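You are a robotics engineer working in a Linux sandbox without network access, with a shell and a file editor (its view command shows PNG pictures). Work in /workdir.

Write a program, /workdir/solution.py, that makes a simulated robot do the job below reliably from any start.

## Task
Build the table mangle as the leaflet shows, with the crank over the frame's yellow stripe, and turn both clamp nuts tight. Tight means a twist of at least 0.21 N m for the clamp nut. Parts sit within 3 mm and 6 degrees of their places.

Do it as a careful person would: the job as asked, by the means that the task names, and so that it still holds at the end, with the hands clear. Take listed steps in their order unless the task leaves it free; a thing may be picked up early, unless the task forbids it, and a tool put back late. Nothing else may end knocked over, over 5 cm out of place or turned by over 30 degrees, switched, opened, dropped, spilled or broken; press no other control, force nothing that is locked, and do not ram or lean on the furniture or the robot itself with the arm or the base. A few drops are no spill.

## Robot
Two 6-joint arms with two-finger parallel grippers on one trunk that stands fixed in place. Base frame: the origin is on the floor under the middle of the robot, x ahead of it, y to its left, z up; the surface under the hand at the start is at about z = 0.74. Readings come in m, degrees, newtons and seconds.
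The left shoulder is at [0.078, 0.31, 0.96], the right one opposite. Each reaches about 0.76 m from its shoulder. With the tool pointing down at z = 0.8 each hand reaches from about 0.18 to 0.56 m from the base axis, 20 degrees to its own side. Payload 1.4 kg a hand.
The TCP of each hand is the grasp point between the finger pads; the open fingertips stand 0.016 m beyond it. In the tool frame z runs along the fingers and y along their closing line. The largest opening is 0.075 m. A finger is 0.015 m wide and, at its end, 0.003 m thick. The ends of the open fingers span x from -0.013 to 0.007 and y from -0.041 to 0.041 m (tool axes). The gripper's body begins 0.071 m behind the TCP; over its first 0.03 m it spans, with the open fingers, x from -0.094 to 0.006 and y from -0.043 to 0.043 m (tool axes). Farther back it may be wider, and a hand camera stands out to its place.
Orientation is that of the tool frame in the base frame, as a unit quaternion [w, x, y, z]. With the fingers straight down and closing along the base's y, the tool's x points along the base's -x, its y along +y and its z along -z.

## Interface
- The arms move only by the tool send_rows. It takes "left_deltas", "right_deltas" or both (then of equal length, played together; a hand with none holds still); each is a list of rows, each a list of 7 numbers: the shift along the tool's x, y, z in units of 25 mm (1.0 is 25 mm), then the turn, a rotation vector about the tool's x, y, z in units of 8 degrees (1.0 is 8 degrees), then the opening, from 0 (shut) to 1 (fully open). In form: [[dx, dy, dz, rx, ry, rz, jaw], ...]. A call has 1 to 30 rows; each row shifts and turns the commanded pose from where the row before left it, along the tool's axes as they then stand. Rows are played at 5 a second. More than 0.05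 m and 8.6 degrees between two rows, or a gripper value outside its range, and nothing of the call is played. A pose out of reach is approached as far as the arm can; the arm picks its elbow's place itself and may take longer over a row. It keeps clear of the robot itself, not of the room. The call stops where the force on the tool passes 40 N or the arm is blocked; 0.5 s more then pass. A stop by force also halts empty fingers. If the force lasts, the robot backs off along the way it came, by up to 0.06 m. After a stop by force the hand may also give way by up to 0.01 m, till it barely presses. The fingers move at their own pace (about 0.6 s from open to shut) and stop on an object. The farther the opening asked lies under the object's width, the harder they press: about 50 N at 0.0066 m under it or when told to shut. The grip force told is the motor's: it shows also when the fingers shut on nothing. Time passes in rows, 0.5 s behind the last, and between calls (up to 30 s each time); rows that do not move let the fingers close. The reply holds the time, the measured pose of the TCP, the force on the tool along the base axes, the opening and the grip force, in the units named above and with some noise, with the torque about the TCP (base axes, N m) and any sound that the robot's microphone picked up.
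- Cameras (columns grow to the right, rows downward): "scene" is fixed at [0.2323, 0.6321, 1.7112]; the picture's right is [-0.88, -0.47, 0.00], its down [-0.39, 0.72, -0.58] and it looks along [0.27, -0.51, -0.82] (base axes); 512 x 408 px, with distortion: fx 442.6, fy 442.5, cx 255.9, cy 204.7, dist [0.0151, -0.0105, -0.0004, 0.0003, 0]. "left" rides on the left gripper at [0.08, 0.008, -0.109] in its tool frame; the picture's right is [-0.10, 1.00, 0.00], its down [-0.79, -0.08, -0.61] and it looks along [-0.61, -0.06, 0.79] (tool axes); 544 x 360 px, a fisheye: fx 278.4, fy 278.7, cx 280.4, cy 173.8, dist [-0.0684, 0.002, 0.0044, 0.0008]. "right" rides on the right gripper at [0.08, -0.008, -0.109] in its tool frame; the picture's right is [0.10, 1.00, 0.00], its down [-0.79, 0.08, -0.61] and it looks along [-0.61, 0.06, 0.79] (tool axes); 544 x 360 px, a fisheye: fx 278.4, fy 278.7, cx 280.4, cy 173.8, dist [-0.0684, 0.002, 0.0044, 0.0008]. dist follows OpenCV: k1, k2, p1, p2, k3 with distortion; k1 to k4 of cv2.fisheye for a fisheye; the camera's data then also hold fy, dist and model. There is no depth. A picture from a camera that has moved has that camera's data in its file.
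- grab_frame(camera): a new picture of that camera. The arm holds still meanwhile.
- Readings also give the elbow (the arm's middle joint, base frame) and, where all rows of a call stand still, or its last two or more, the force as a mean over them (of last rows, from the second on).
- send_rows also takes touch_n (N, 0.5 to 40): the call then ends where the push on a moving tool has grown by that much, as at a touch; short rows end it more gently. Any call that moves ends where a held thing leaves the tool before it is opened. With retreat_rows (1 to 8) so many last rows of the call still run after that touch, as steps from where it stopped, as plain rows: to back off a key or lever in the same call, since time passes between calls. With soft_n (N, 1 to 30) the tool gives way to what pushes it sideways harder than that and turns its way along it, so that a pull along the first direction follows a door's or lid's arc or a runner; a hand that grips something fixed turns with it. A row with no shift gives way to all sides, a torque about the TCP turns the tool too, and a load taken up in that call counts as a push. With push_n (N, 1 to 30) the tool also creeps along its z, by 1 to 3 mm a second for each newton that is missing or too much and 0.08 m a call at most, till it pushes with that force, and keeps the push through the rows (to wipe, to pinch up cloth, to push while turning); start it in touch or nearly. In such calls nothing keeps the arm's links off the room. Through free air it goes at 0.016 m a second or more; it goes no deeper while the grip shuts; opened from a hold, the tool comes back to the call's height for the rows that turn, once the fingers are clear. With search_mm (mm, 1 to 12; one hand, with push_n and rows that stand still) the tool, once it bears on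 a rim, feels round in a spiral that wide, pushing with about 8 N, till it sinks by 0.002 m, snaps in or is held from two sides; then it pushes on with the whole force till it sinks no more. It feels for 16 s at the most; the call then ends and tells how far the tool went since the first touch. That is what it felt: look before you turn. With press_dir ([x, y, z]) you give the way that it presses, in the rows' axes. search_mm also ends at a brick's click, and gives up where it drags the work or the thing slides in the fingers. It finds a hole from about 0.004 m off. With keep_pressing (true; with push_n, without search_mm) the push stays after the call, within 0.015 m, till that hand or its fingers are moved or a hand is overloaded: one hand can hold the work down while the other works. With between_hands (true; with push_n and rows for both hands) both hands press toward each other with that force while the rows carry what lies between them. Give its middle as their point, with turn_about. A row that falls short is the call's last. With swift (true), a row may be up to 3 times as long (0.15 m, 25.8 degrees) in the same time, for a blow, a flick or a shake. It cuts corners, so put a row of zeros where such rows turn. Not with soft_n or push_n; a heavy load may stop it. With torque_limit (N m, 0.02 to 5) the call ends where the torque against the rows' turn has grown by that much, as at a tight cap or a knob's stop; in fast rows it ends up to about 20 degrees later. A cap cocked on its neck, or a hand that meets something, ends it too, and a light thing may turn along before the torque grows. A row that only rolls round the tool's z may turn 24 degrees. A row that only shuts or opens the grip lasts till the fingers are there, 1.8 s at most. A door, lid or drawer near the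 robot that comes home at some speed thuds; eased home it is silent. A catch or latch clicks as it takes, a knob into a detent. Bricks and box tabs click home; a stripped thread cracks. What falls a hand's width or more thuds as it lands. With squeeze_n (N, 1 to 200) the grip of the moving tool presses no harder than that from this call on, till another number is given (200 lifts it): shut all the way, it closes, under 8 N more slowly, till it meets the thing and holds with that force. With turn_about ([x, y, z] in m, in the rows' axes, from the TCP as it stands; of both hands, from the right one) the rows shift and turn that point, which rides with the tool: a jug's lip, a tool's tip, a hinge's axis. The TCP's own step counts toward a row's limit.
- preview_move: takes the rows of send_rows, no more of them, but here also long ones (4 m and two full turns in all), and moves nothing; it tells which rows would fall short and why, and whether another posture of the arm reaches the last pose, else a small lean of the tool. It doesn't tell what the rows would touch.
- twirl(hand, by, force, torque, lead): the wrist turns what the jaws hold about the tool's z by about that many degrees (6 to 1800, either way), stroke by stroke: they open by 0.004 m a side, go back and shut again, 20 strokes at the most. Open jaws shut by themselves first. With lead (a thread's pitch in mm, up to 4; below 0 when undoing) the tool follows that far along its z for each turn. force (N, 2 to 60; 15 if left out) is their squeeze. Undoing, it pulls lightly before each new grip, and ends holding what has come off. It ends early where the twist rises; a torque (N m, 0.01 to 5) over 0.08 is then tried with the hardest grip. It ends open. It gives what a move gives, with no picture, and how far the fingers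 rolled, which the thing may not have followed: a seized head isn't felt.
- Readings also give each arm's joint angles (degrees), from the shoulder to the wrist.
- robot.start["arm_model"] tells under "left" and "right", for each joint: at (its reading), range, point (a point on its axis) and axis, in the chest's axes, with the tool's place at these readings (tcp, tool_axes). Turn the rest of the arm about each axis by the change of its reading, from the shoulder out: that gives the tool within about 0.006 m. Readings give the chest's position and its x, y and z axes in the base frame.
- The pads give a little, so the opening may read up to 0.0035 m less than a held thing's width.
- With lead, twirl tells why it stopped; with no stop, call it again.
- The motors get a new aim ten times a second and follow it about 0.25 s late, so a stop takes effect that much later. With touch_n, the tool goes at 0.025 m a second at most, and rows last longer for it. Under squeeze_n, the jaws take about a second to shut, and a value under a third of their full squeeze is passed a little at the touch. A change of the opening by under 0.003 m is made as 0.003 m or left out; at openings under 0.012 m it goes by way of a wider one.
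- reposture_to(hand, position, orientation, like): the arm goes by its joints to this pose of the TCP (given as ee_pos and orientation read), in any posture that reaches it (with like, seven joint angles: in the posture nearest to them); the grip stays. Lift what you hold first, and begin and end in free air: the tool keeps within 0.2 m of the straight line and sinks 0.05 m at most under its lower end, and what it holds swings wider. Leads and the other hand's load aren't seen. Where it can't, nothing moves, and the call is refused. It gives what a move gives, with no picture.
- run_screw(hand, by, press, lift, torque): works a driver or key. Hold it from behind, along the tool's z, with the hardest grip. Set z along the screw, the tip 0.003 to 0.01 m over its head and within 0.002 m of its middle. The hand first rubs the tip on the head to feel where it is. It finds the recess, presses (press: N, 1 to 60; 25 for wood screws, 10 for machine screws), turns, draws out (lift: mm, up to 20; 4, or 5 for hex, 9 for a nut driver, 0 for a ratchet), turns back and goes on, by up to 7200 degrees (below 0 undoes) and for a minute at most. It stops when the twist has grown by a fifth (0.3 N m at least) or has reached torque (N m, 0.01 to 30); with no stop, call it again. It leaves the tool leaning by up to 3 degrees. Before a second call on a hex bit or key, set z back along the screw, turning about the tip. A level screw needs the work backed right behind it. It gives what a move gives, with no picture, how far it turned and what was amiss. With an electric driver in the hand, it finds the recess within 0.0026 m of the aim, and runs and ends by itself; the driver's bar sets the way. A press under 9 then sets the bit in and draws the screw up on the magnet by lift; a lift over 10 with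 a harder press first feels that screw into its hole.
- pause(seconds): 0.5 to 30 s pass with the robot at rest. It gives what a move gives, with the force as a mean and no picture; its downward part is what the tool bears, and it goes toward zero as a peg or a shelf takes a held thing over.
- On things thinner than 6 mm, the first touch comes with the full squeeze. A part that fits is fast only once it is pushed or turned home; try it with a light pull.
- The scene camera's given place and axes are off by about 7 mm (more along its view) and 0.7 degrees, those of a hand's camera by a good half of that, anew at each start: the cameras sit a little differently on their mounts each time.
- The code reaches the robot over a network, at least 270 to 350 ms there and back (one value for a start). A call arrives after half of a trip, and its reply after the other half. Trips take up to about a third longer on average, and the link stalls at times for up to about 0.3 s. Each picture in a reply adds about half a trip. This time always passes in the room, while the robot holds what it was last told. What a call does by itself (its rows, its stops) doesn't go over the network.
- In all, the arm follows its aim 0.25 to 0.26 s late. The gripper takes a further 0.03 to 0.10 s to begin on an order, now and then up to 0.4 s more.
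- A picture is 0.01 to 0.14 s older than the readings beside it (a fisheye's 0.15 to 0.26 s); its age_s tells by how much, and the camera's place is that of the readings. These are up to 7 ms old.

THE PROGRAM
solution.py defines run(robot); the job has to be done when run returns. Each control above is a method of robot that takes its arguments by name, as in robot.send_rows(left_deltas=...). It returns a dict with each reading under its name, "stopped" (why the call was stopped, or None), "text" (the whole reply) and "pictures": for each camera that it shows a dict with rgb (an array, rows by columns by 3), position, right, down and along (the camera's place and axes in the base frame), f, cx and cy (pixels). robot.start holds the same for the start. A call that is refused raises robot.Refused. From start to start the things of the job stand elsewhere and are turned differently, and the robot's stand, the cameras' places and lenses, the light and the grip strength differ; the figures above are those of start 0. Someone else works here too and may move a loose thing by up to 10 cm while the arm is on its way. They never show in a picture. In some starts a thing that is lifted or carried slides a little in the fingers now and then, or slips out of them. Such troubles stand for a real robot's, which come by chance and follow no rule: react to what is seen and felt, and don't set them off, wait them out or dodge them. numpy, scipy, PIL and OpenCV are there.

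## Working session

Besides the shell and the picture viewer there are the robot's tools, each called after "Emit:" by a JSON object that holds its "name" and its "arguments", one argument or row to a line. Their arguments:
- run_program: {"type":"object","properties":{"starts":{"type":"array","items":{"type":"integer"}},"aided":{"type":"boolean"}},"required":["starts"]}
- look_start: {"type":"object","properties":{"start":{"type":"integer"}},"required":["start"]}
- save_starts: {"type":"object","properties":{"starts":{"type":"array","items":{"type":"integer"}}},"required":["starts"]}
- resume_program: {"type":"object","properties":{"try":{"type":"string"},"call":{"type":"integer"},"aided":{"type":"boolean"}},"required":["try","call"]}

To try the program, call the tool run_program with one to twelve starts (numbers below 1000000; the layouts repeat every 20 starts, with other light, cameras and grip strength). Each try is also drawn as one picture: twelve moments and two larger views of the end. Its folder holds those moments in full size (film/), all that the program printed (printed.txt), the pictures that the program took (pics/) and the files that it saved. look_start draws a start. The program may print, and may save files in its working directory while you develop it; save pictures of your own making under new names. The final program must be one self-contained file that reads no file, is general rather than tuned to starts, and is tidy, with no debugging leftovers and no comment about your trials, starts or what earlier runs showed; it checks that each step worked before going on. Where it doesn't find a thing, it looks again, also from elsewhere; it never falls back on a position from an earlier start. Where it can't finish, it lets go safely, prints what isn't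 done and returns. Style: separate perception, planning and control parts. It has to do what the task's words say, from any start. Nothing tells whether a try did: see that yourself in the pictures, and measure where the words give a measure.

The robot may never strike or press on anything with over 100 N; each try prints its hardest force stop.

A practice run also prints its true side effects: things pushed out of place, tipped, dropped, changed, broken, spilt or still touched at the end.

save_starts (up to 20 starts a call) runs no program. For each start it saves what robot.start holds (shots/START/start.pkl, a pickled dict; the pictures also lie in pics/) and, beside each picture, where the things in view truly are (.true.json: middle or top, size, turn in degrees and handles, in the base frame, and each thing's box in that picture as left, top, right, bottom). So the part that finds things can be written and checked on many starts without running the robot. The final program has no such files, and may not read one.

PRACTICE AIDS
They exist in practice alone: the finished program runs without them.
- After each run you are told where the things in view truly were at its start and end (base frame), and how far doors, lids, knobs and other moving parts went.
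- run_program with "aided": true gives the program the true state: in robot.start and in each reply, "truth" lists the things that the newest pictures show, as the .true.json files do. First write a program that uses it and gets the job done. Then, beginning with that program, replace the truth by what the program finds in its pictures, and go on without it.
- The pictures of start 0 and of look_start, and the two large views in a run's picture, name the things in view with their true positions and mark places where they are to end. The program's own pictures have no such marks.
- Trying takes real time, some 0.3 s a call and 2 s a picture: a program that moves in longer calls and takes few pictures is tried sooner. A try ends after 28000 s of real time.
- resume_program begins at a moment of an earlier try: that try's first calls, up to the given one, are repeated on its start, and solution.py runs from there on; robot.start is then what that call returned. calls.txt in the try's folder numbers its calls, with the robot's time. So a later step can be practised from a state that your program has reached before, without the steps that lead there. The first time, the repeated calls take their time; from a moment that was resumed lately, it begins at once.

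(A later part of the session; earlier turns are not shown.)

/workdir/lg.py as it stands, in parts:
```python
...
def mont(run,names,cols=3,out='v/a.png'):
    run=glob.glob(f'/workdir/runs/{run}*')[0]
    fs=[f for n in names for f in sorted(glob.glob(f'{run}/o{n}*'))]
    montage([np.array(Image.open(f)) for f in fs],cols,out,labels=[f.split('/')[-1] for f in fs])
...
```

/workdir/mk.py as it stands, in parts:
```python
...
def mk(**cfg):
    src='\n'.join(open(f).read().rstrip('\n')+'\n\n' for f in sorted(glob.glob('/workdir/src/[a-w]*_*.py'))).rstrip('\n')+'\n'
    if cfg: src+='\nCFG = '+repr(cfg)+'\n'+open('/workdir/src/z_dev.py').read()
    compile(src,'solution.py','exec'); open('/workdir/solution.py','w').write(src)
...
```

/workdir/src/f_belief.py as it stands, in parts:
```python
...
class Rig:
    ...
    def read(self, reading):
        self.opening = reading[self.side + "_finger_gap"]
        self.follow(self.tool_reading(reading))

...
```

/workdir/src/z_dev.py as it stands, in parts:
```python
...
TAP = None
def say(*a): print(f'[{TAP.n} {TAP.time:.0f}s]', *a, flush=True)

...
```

Emit:
{"name": "resume_program", "arguments": {
  "try": "018_start0",
  "call": 113,
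  "aided": true
}}

```text
start 0: the program ran to its end; ended at 643 s after 103 calls; force stops 0; side effects: wj block0 is still touched; picture: runs/019_start0/film.png
truly, at the start (base frame, m): mangle frame middle [0.555, 0.059, 0.836], turned -93.0 degrees; crank roller middle [0.548, 0.279, 0.759], turned 8.0 degrees; pressure roller middle [0.503, 0.362, 0.766], turned 8.0 degrees; drip pan middle [0.616, 0.486, 0.75], turned 22.0 degrees; mangle top bar middle [0.573, -0.191, 0.766], turned 5.0 degrees; bearing block middle [0.343, 0.248, 0.753], turned 43.0 degrees; feed board middle [0.515, -0.384, 0.758], turned 12.0 degrees; rubber spring middle [0.488, -0.118, 0.748], turned -55.0 degrees; bearing block middle [0.359, 0.038, 0.753], turned -136.0 degrees; feed board middle [0.499, -0.311, 0.758], turned 12.0 degrees; rubber spring middle [0.426, 0.033, 0.748], turned 116.0 degrees; clamp nut middle [0.371, -0.098, 0.747], turned -85.0 degrees; clamp nut middle [0.327, -0.163, 0.747], turned -124.0 degrees; ribbed board middle [0.497, -0.301, 0.747], turned -78.0 degrees; roller rest middle [0.508, 0.327, 0.754], turned -82.0 degrees
truly, at the end (base frame, m): mangle frame middle [0.431, 0.034, 0.836], turned -89.0 degrees; crank roller middle [0.415, 0.002, 0.81], turned -89.0 degrees; pressure roller middle [0.431, 0.035, 0.86], turned -89.0 degrees; drip pan middle [0.43, 0.035, 0.762], turned -89.0 degrees; mangle top bar middle [0.573, -0.191, 0.766], turned 5.0 degrees; bearing block middle [0.428, -0.076, 0.934], turned 90.0 degrees; feed board middle [0.515, -0.384, 0.758], turned 12.0 degrees; rubber spring middle [0.377, -0.473, 0.748], turned -90.0 degrees; bearing block middle [0.379, 0.449, 0.754], turned -45.0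 degrees; feed board middle [0.499, -0.311, 0.758], turned 12.0 degrees; rubber spring middle [0.331, 0.555, 0.748], turned -170.0 degrees; clamp nut middle [0.35, 0.499, 0.747], turned -4.0 degrees; clamp nut middle [0.325, -0.524, 0.747], turned 169.0 degrees; ribbed board middle [0.497, -0.301, 0.747], turned -78.0 degrees; leaflet middle [0.847, 0.034, 0.873], turned -86.0 degrees
 l crank roller True sc 0.80 n 182 su 0.5 mo [-0.4 -0.3 -0.5 -0.1 -0.  -0.2] 
[177 515s] ===== fit_part pressure roller
[177 515s] take left pressure roller
[180 524s]   spot l pressure roller True sc 0.79 n 199 su 0.6 mo [-0.1  0.3  0.2  0.  -0.1 -0.1] vs truth [-0.3  0.4  0.1]
[183 538s]   align 2 calls, miss [-2.4  0.8 -2.7]
[184 540s]   jaws left 39.8 F 49.9
[185 542s] insert left
[189 556s]   spot l pressure roller True sc 0.64 n 154 su 0.8 mo [-0.   0.  -0.9  0.  -0.2  0. ] vs truth [ 0.3  1.6 -0.8]
[189 556s]   offset [ 4.1 71.1] ends [ 2.5 -3.3 71.1] [ 2.6  1.4 68.9]
[194 577s]   align 5 calls, miss [ 0.2 -0.4 -0.7] [ 1.  -0.4 -0.9]
[195 577s]   spot l pressure roller True sc 0.66 n 157 su 0.6 mo [-0.6  0.1  0.   0.   0.  -0. ] vs truth [ 0.4  2.2 -0.6]
[195 577s]   offset [ 1.3 63.4] ends [-1.  -0.5 63.4] [-1.   0.9 63.2]
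[196 582s]   align 1 calls, miss [ 0.4 -0.2 -0.8] [ 0.2 -0.2 -0.8]
[197 582s]   spot l pressure roller True sc 0.67 n 157 su 0.3 mo [-0.  -0.1  0.  -0.  -0.1 -0. ] vs truth [ 0.8  1.5 -0.1]
[197 582s]   offset [ 1.6 62.8] ends [-1.3  0.9 62.8] [-1.3  0.4 62.8]
[200 594s]   align 3 calls, miss [ 0.3  0.2 -0.6] [ 0.5  0.2 -0.5]
[203 605s]   spot l pressure roller True sc 0.66 n 152 su 1.5 mo [-0.2  0.2  0.4  0.  -0.3  0. ] vs truth [-0.3  0.8 -2.9]
[203 605s]   offset [ 2.6 -1.2] ends [-2.6  0.4 -1.2] [-2.6  0.  -3.1]
[203 605s] let_go left frame
[205 609s]   jaws left 44.7 F 0.0
[207 611s]   spot l pressure roller True sc 0.70 n 187 su 2.0 mo [ 0.2  0.3  2.7  0.   0.9 -0.1] vs truth [-0.4  0.  -0.1]
[207 611s] ===== fit_part bearing block
[207 611s] take left bearing block
[209 618s]   spot l bearing block True sc 0.50 n 110 su 1.5 mo [-1.  -0.1 -0.2 -0.   0.2 -0.2] / sc 0.57 n 108 su 1.3 mo [-1.9 -0.  -0.6  0.1  0.3 -0.6] vs truth [ 0.6 -1.3  0.2]
[210 624s]   align 0 calls, miss [ 0.4 -0.1  1.1]
[211 627s]   jaws left 24.5 F 27.9
[212 628s] insert left
[216 642s]   spot l bearing block False sc 0.35 n 105 su 1.2 mo [ 0.6 -0.  -0.   0.1  1.7  0.4] / sc 0.33 n 107 su 0.6 mo [ 2.2 -0.3  0.4 -0.5  1.8  0.7] vs truth [ 1.5 -0.4 -0.4]
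[216 642s] SETBACK a bearing block isn't seen in the fingers
build:1745 self.fit_part(part)
fit_part:1736 return self.insert(route[0].rig, route[0])
insert:1647 self.lower(arm, self.bring_over(arm, transfer), 0.002)
bring_over:1633 self.check_held(arm)
check_held:1587 raise Setback(f"a {part.kind.name} isn't seen in the fingers") Setback("a bearing block isn't seen in the fingers")
[216 642s] end, cpu 7
```

```bash
cd /workdir; python - <<'E'
s=open('src/z_dev.py').read()
s=s.replace("def say(*a): print(f'[{TAP.n} {TAP.time:.0f}s]', *a, flush=True)","""DEVLOG = open('dev.txt', 'w')
def say(*a):
    print(f'[{TAP.n} {TAP.time:.0f}s]', *a, flush=True, file=DEVLOG)
    if a[0] in ('SETBACK', 'STOPPED', 'end, cpu', 'NOTE'): print(f'[{TAP.n} {TAP.time:.0f}s]', *[str(x)[:90] for x in a], flush=True)""")
open('src/z_dev.py','w').write(s)
E
head -n 62 runs/019_start0/printed.txt | cut -c1-170; python - <<'E'
from lg import *
import os
print(sorted(os.path.basename(f) for f in glob.glob('runs/019*/o*')))
mont('019',['216','209','207','203','197','176'],3)
E
```

```text
[113 303s] ===== place_frame
[113 303s] ===== fit_part drip pan
[113 303s] take left drip pan
[117 318s]   spot l drip pan True sc 0.68 n 220 su 3.1 mo [ 1.6  0.6  3.6  0.  -0.4 -0. ] vs truth [-0.3  0.8  0.1]
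[118 324s]   align 0 calls, miss [0.5 0.1 1.2]
[119 326s]   jaws left 53.0 F 19.4
[120 328s] insert left
[125 346s]   spot l drip pan True sc 0.63 n 155 su 3.7 mo [ 1.9  0.2 -3.3 -0.6  0.1 -0. ] / sc 0.65 n 155 su 1.0 mo [ 2.   0.2 -3.5 -0.6  0.1  0. ] vs truth [-0.9 -0.7 -0
[125 346s]   offset [ 3.2 19. ] ends [ 2.6 -1.9 18.5] [ 2.6 -1.3 19. ]
[127 356s]   align 2 calls, miss [-0.3  0.1 -0.5] [-0.3  0.1 -0.4]
[128 356s]   spot l frame True sc 0.44 n 313 su 3.6 mo [ 0.1  0.  -1.4 -0.  -0.3  0. ] / sc 0.44 n 313 su 3.5 mo [ 0.1  0.1 -1.4 -0.  -0.3  0. ] vs truth [-1.4 -0.   0.9]
[128 356s]   spot l drip pan True sc 0.62 n 109 su 0.5 mo [ 0.  -0.1 -0.   0.1 -0.1 -0. ] vs truth [-1.  -0.8  0.6]
[128 356s]   offset [ 1.4 12.7] ends [-1.3 -0.6 12.5] [-1.3 -0.6 12.7]
[129 360s]   align 1 calls, miss [ 0.  -0.1  0.7] [ 0.4 -0.1  0.4]
[130 360s]   spot l drip pan True sc 0.65 n 106 su 0.8 mo [ 0.  -0.1 -0.2 -0.  -0.1  0.1] vs truth [-0.5 -0.1  1.1]
[130 360s]   offset [ 0.8 12.4] ends [-0.8 -0.1 12.4] [-0.8 -0.1 11.8]
[135 381s]   align 5 calls, miss [-0.3  0.6 -2. ] [-0.9  0.6 -1.7]
[137 385s]   spot l drip pan True sc 0.64 n 93 su 0.7 mo [-0.1 -0.   0.  -0.   0.2 -0. ] vs truth [-0.8 -0.8  0.5]
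[137 385s]   offset [0.8 0.7] ends [0.  0.8 0.7] [0.  0.4 0.3]
[137 385s] let_go left frame
[139 389s]   jaws left 57.0 F 0.0
[141 390s]   spot l drip pan True sc 0.71 n 186 su 1.0 mo [-0.1 -1.3  0.1 -0.1  0.5 -0.2] vs truth [-0.1 -0.8  0.8]
[141 390s] ===== fit_part crank roller
[141 390s] take left crank roller
[144 403s]   spot l crank roller True sc 0.74 n 308 su 3.1 mo [-0.9  0.8 -0.5 -0.2  0.3  0.1] 
[147 417s]   align 2 calls, miss [-1.2  0.5 -2.6]
[148 418s]   jaws left 40.0 F 49.9
[149 420s] insert left
[153 434s]   spot l crank roller True sc 0.46 n 141 su 1.4 mo [-0.1 -0.2  0.2 -0.1 -1.1 -1.7] / sc 0.47 n 151 su 0.8 mo [ 1.4  1.9 -1.2 -2.9  0.4  0.4] 
[153 434s]   offset [  6.7 115.5] ends [  1.2  -6.6 115.5] [  1.3  -2.3 107.7]
[158 456s]   align 5 calls, miss [-0.8  0.8 -0.2] [-0.6  0.8  0.5]
[159 456s]   spot l crank roller True sc 0.48 n 142 su 1.3 mo [ 0.1 -0.  -0.1  0.1  0.3  0.4] / sc 0.49 n 144 su 0.2 mo [ 0.   0.2 -0.4 -0.   0.8  1.1] 
[159 456s]   offset [  1.8 105. ] ends [ -1.3  -1.3 102.3] [ -1.3  -1.1 105. ]
[164 476s]   align 5 calls, miss [ 0.6 -0.8  1.9] [ 0.7 -0.8  1.2]
[165 476s]   spot l crank roller True sc 0.43 n 141 su 0.2 mo [-0.   0.   0.  -0.   0.   0.1] / sc 0.43 n 146 su 0.4 mo [-0.2  1.2 -0.7 -0.5  0.6  0.9] 
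[165 476s]   offset [  1.6 105.7] ends [ -1.    1.1 105.7] [ -1.    0.8 105.5]
[169 493s]   align 4 calls, miss [ 0.4 -0.4 -0.3] [ 0.6 -0.4 -0.3]
[173 508s]   spot l frame True sc 0.80 n 152 su 3.1 mo [-0.4 -1.   2.5 -0.   0.2 -0.1] vs truth [0.1 0.1 1. ]
[173 508s]   spot l crank roller True sc 0.83 n 142 su 2.4 mo [-0.1 -0.3  0.1  0.   0.5  0.6] 
[173 508s]   offset [ 1.2 -0.2] ends [-1.  -0.6 -0.2] [-1.   0.1 -0.2]
[173 508s] let_go left frame
[175 512s]   jaws left 45.0 F 0.0
[177 515s]   spot l crank roller True sc 0.80 n 182 su 0.5 mo [-0.4 -0.3 -0.5 -0.1 -0.  -0.2] 
[177 515s] ===== fit_part pressure roller
[177 515s] take left pressure roller
[180 524s]   spot l pressure roller True sc 0.79 n 199 su 0.6 mo [-0.1  0.3  0.2  0.  -0.1 -0.1] vs truth [-0.3  0.4  0.1]
[183 538s]   align 2 calls, miss [-2.4  0.8 -2.7]
[184 540s]   jaws left 39.8 F 49.9
[185 542s] insert left
[189 556s]   spot l pressure roller True sc 0.64 n 154 su 0.8 mo [-0.   0.  -0.9  0.  -0.2  0. ] vs truth [ 0.3  1.6 -0.8]
[189 556s]   offset [ 4.1 71.1] ends [ 2.5 -3.3 71.1] [ 2.6  1.4 68.9]
[194 577s]   align 5 calls, miss [ 0.2 -0.4 -0.7] [ 1.  -0.4 -0.9]
[195 577s]   spot l pressure roller True sc 0.66 n 157 su 0.6 mo [-0.6  0.1  0.   0.   0.  -0. ] vs truth [ 0.4  2.2 -0.6]
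[195 577s]   offset [ 1.3 63.4] ends [-1.  -0.5 63.4] [-1.   0.9 63.2]
[196 582s]   align 1 calls, miss [ 0.4 -0.2 -0.8] [ 0.2 -0.2 -0.8]
[197 582s]   spot l pressure roller True sc 0.67 n 157 su 0.3 mo [-0.  -0.1  0.  -0.  -0.1 -0. ] vs truth [ 0.8  1.5 -0.1]
[197 582s]   offset [ 1.6 62.8] ends [-1.3  0.9 62.8] [-1.3  0.4 62.8]
[200 594s]   align 3 calls, miss [ 0.3  0.2 -0.6] [ 0.5  0.2 -0.5]
[203 605s]   spot l pressure roller True sc 0.66 n 152 su 1.5 mo [-0.2  0.2  0.4  0.  -0.3  0. ] vs truth [-0.3  0.8 -2.9]
[203 605s]   offset [ 2.6 -1.2] ends [-2.6  0.4 -1.2] [-2.6  0.  -3.1]
[203 605s] let_go left frame
[205 609s]   jaws left 44.7 F 0.0
['o117_pan.jpg', 'o125_pan.jpg', 'o128_frame.jpg', 'o128_pan.jpg', 'o130_pan.jpg', 'o137_pan.jpg', 'o141_pan.jpg', 'o144_roller.jpg', 'o153_roller.jpg', 'o159_roller.jpg', 'o165_roller.jpg', 'o173_frame.jpg', 'o173_roller.jpg', 'o177_roller.jpg', 'o180_roller.jpg', 'o189_roller.jpg', 'o195_roller.jpg', 'o197_roller.jpg', 'o203_roller.jpg', 'o207_roller.jpg', 'o209_block.jpg', 'o216_block.jpg']
```

View /workdir/v/a.png

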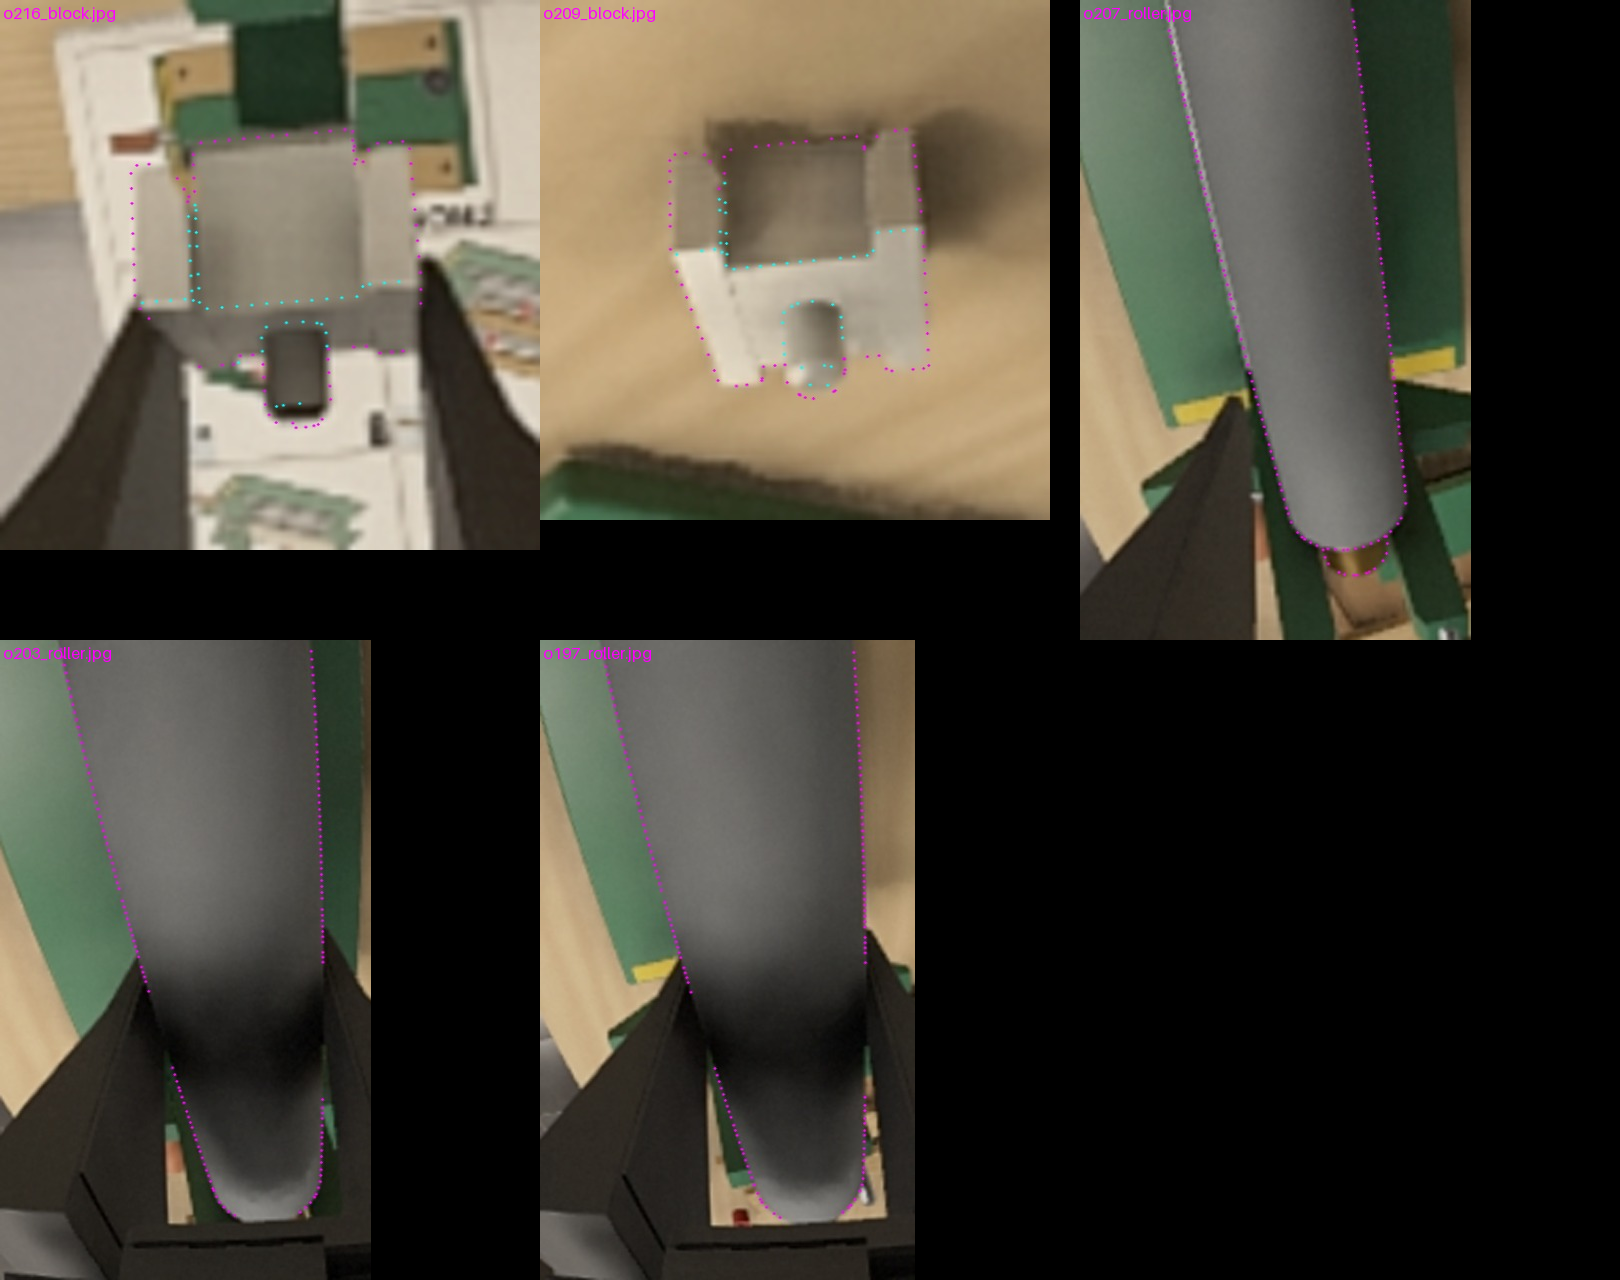

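```bash
cd /workdir && wc -l src/*.py && cat mk.py && cat src/a_geometry.py src/b_kinematics.py src/c_solids.py
```

```text
  115 src/a_geometry.py
   76 src/b_kinematics.py
  104 src/c_solids.py
  122 src/d_shapes.py
  237 src/e_vision.py
  184 src/f_belief.py
   39 src/g1_ground.py
   60 src/g2_sight.py
  378 src/h_planning.py
  135 src/i_control.py
  297 src/j_job.py
   76 src/x_base.py
   59 src/x_params.py
  165 src/z_dev.py
 2047 total
import glob,sys
def mk(**cfg):
    src='\n'.join(open(f).read().rstrip('\n')+'\n\n' for f in sorted(glob.glob('/workdir/src/[a-w]*_*.py'))).rstrip('\n')+'\n'
    if cfg: src+='\nCFG = '+repr(cfg)+'\n'+open('/workdir/src/z_dev.py').read()
    compile(src,'solution.py','exec'); open('/workdir/solution.py','w').write(src)
if __name__=='__main__': mk(**eval('dict('+' '.join(sys.argv[1:])+')'))
"""Builds the table mangle: drip pan, rollers, blocks, springs, boards, top bar and nuts.

Lengths are in metres and poses are 4 x 4 matrices; the shapes of the parts are in millimetres.
"""
import collections
import functools
import itertools
import math

import cv2
import numpy as np
from scipy.ndimage import gaussian_filter1d
from scipy.sparse.csgraph import dijkstra
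from scipy.spatial import ConvexHull
from scipy.spatial.transform import Rotation

MM = 0.001
UP = np.array([0.0, 0.0, 1.0])


# ======================================================================================
# Geometry
# ======================================================================================

def rot(vector):
    return cv2.Rodrigues(np.asarray(vector, float))[0]


def rotvec(R):
    sine = np.array([R[2, 1] - R[1, 2], R[0, 2] - R[2, 0], R[1, 0] - R[0, 1]]) / 2
    size, cosine = math.sqrt(sine @ sine), (np.trace(R) - 1) / 2
    if cosine < -0.99:
        return Rotation.from_matrix(R).as_rotvec()
    return sine * math.atan2(size, cosine) / max(size, 1e-12)


def rx(degrees):
    return rot([np.radians(degrees), 0, 0])


def ry(degrees):
    return rot([0, np.radians(degrees), 0])


def rz(degrees):
    return rot([0, 0, np.radians(degrees)])


def pose(R=None, p=(0, 0, 0)):
    T = np.eye(4)
    if R is not None:
        T[:3, :3] = R
    T[:3, 3] = p
    return T


def shift(x=0.0, y=0.0, z=0.0):
    return pose(None, (x, y, z))


def inv(T):
    return pose(T[:3, :3].T, -T[:3, :3].T @ T[:3, 3])


def apply(T, points):
    return np.asarray(points) @ T[:3, :3].T + T[:3, 3]


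def screw(x):
    """The pose after a small steady motion with velocity x[:3] and turn x[3:]."""
    half = rot(x[3:] / 2)
    return pose(half @ half, half @ x[:3])


def unscrew(T):
    turn = rotvec(T[:3, :3])
    return np.r_[rot(-turn / 2) @ T[:3, 3], turn]


def adjoint(T):
    """Takes such motions from the frame T to the frame that T is given in."""
    A = np.zeros((6, 6))
    A[:3, :3] = A[3:, 3:] = T[:3, :3]
    A[:3, 3:] = np.cross(T[:3, 3], T[:3, :3].T).T
    return A


def spread(millimetres, degrees):
    """The covariance of a pose, from one or three deviations each of place and turn."""
    return np.diag(np.r_[np.ones(3) * millimetres * MM, np.ones(3) * np.radians(degrees)] ** 2)


def blend(A, B, share):
    turn = rotvec(A[:3, :3].T @ B[:3, :3])
    return pose(A[:3, :3] @ rot(turn * share), A[:3, 3] + share * (B[:3, 3] - A[:3, 3]))


def gap(A, B):
    """Distance and angle (degrees) between two poses."""
    turn = rotvec(A[:3, :3].T @ B[:3, :3])
    return np.linalg.norm(A[:3, 3] - B[:3, 3]), np.degrees(np.linalg.norm(turn))


def heading(T):
    return np.degrees(np.arctan2(T[1, 0], T[0, 0]))


def wrap(degrees, period=360.0):
    return (degrees + period / 2) % period - period / 2


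def unit(v):
    return v / np.maximum(np.linalg.norm(v, axis=-1, keepdims=True), 1e-12)


# ======================================================================================
# Kinematics of the arms (joint angles in degrees)
# ======================================================================================

SIDES = {"left": 1, "right": -1}
TABLE = 0.74
DOWN = np.diag([-1.0, 1.0, -1.0])
JOINT_AXES = np.array([[0, 0, 1], [0, 1, 0], [0, 1, 0], [0, 1, 0], [1, 0, 0], [0, 0, 1]], float)
JOINT_POINTS = np.array([[0, 0, 0], [0.02, 0, 0], [0.02, 0, 0.264], [0.265, 0, 0.324],
                         [0.265, 0, 0.25], [0.265, 0, 0.2147]])
JOINT_REST = np.array([0, 0, 90, 90, 0, 0.0])
JOINT_LOW = np.array([-120, -88, 0, -88, -88, -118.0])
JOINT_HIGH = np.array([120, 118, 175, 88, 88, 118.0])
TOOL_AT_REST = pose(DOWN, (0.221, 0, 0.0837))
WRIST_IN_TOOL = np.array([-0.044, 0, -0.1663])
UPPER_ARM, FOREARM, FOREARM_BEND = 0.264, math.hypot(0.245, 0.06), math.atan2(0.06, 0.245)


def arm_base(side):
    return np.array([0.06, 0.3 * SIDES[side], 0.96])


def tool_axes(yaw, tilt=0.0, roll=0.0):
    """Fingers down with the camera behind them, then tilted forward and turned."""
    return rz(yaw) @ ry(-tilt) @ rx(roll) @ DOWN


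def links(side, q):
    """How each of the six links is displaced from the posture of rest."""
    T, chain = pose(None, arm_base(side)), []
    for axis, point, angle in zip(JOINT_AXES, JOINT_POINTS, np.radians(q - JOINT_REST)):
        R = rot(axis * angle)
        T = T @ pose(R, point - R @ point)
        chain.append(T)
    return np.array(chain)


def forward(side, q):
    return links(side, q)[-1] @ TOOL_AT_REST


def joint_twists(side, q, about=(0, 0, 0)):
    """Columns: the velocity of a point and the turn that each joint gives, per radian."""
    chain = links(side, q)
    axes = np.einsum("jab,jb->ja", chain[:, :3, :3], JOINT_AXES)
    points = np.einsum("jab,jb->ja", chain[:, :3, :3], JOINT_POINTS) + chain[:, :3, 3]
    return np.c_[np.cross(axes, np.asarray(about) - points), axes].T


def inverse(side, T):
    """Joint angles for a pose of the tool, or None if it is too far away."""
    x, y, z = T[:3, 3] + T[:3, :3] @ WRIST_IN_TOOL - arm_base(side)
    swing = math.degrees(math.atan2(y, x))
    R = rz(-swing) @ T[:3, :3]
    sway = math.degrees(math.asin(min(1.0, max(-1.0, R[1, 2]))))
    pitch = math.atan2(-R[0, 2], -R[2, 2])
    rest = (ry(math.degrees(pitch)) @ rx(sway)).T @ R @ DOWN
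    out, up = math.hypot(x, y) - 0.02 + 0.074 * math.sin(pitch), z + 0.074 * math.cos(pitch)
    cosine = (out ** 2 + up ** 2 - UPPER_ARM ** 2 - FOREARM ** 2) / (2 * UPPER_ARM * FOREARM)
    if abs(cosine) > 1:
        return None
    bend = math.acos(cosine)
    shoulder = math.atan2(out, up) - math.atan2(FOREARM * math.sin(bend), UPPER_ARM + FOREARM * cosine)
    elbow = bend + FOREARM_BEND
    return np.array([swing, *np.degrees([shoulder, elbow, math.pi + pitch - shoulder - elbow]),
                     sway, heading(rest)])


def joint_room(q):
    """Degrees left to the nearest end of a joint's range, or millimetres to the end of the reach."""
    if q is None:
        return -math.inf
    slack = (UPPER_ARM + FOREARM) / MM * (1 - math.cos((math.radians(q[2]) - FOREARM_BEND) / 2))
    return min(np.min(q - JOINT_LOW), np.min(JOINT_HIGH - q), slack)


# ======================================================================================
# Shapes: every thing is a union of convex solids
# ======================================================================================

PAINTS = {
    "table": (214, 172, 116), "green": (42, 108, 64), "yellow": (232, 196, 44),
    "steel": (150, 145, 140), "brass": (170, 112, 30), "cream": (232, 220, 184),
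    "grey": (108, 110, 112), "zinc": (104, 106, 104), "pine": (224, 176, 112),
    "white": (226, 218, 200), "red": (170, 30, 26), "black": (46, 44, 44),
    "brown": (140, 92, 54), "handle": (168, 84, 44), "hole": (40, 32, 22),
    "tin": (170, 152, 112), "finger": (48, 46, 44), "bulk": (48, 46, 44),
}
PAINT = {name: i for i, name in enumerate(PAINTS)}


class Solid:
    """The convex hull of some points (mm). The edges of "bulk" are too rough to be looked for."""

    def __init__(self, points, paint):
        self.points = np.asarray(points, float) * MM
        self.paint = PAINT[paint]
        hull = ConvexHull(self.points)
        planes = hull.equations
        first = np.unique(np.round(planes * [1, 1, 1, 10], 4) + 0.0, axis=0, return_index=True)[1]
        self.planes = planes[first]
        self.edges = []
        for face, (corners, others) in enumerate(zip(hull.simplices, hull.neighbors)):
            for k, other in enumerate(others):
                if other > face and planes[face, :3] @ planes[other, :3] < 0.9995:
                    ends = self.points[np.delete(corners, k)]
                    self.edges.append((*ends, planes[face, :3], planes[other, :3]))


def box(xs, ys, zs, paint):
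    return Solid(list(itertools.product(xs, ys, zs)), paint)


def plate(xs, outline, paint):
    """A convex outline in y and z, drawn out along x."""
    return Solid([(x, y, z) for x in xs for y, z in outline], paint)


def rod(axis, ends, radii, paint, at=(0, 0), sides=16):
    """A round body along the axis (0, 1 or 2), whose other two coordinates are `at`."""
    turns = np.arange(sides) * 2 * np.pi / sides
    ring = (1 + (np.pi / sides) ** 2 / 6) * np.c_[np.cos(turns), np.sin(turns)]
    return Solid([np.insert(p, axis, end) for end, radius in zip(ends, np.ones(len(ends)) * radii)
                  for p in radius * ring + at], paint)


def hole(radius, height, at=(0, 0)):
    return rod(2, (height - 0.1, height + 0.1), radius, "hole", at)


class Shape:
    """Solids in one frame, with points sampled along their edges."""

    def __init__(self, solids, spacing=1.5):
        self.solids = solids
        self.planes = np.vstack([s.planes for s in solids])
        self.starts = np.cumsum([0] + [len(s.planes) for s in solids[:-1]])
        self.paints = np.array([s.paint for s in solids])
        self.corners = np.vstack([s.points for s in solids])
        self.low, self.high = self.corners.min(0), self.corners.max(0)
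        self.middle, self.radius = (self.low + self.high) / 2, np.linalg.norm(self.high - self.low) / 2
        rows = []
        for solid in solids:
            for a, b, left, right in solid.edges:
                length = np.linalg.norm(b - a)
                if length > 0.5 * MM:
                    count = int(np.ceil(length / (spacing * MM)))
                    along = a + (np.arange(count)[:, None] + 0.5) / count * (b - a)
                    rows.append(np.c_[along, np.tile([*(b - a) / count, *left, *right, solid.paint],
                                                     (count, 1))])
        self.points, self.steps, self.left, self.right, paint = np.split(np.vstack(rows), [3, 6, 9, 12], 1)
        self.sharp = paint[:, 0] != PAINT["bulk"]
        self.rounded = np.sum(self.left * self.right, 1) > 0.82
        probes = np.vstack([self.corners, self.points])
        self.probes = probes[np.unique(np.round(probes / (4 * MM)), axis=0, return_index=True)[1]]

    def distance(self, points, most):
        """A lower bound of the distance to the nearest of the points, up to `most`."""
        near = points[np.all((points > self.low - most) & (points < self.high + most), 1)]
        beyond = self.planes[:, :3] @ near.T + self.planes[:, 3:]
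        return np.maximum.reduceat(beyond, self.starts).min(initial=most)

    def cast(self, eye, rays):
        """Inverse depth (0 for a miss), paint and face normal that rays from the eye meet."""
        room = -(self.planes[:, :3] @ eye + self.planes[:, 3])
        room[np.abs(room) < 1e-7] = 1e-7
        nearness = (self.planes[:, :3] / room[:, None]).astype("f4") @ rays.T.astype("f4")
        best = np.zeros(len(rays), "f4")
        paint, face = np.zeros(len(rays), int), np.zeros(len(rays), int)
        for solid, start in zip(self.solids, self.starts):
            span = np.arange(start, start + len(solid.planes))
            front, back = span[room[span] < 0], span[room[span] > 0]
            if len(front):
                enter = nearness[front].min(0)
                hit = np.flatnonzero((enter > best) & (enter > nearness[back].max(0)))
                best[hit], paint[hit] = enter[hit], solid.paint
                face[hit] = front[nearness[np.ix_(front, hit)].argmin(0)]
        return best, paint, self.planes[face, :3]
```

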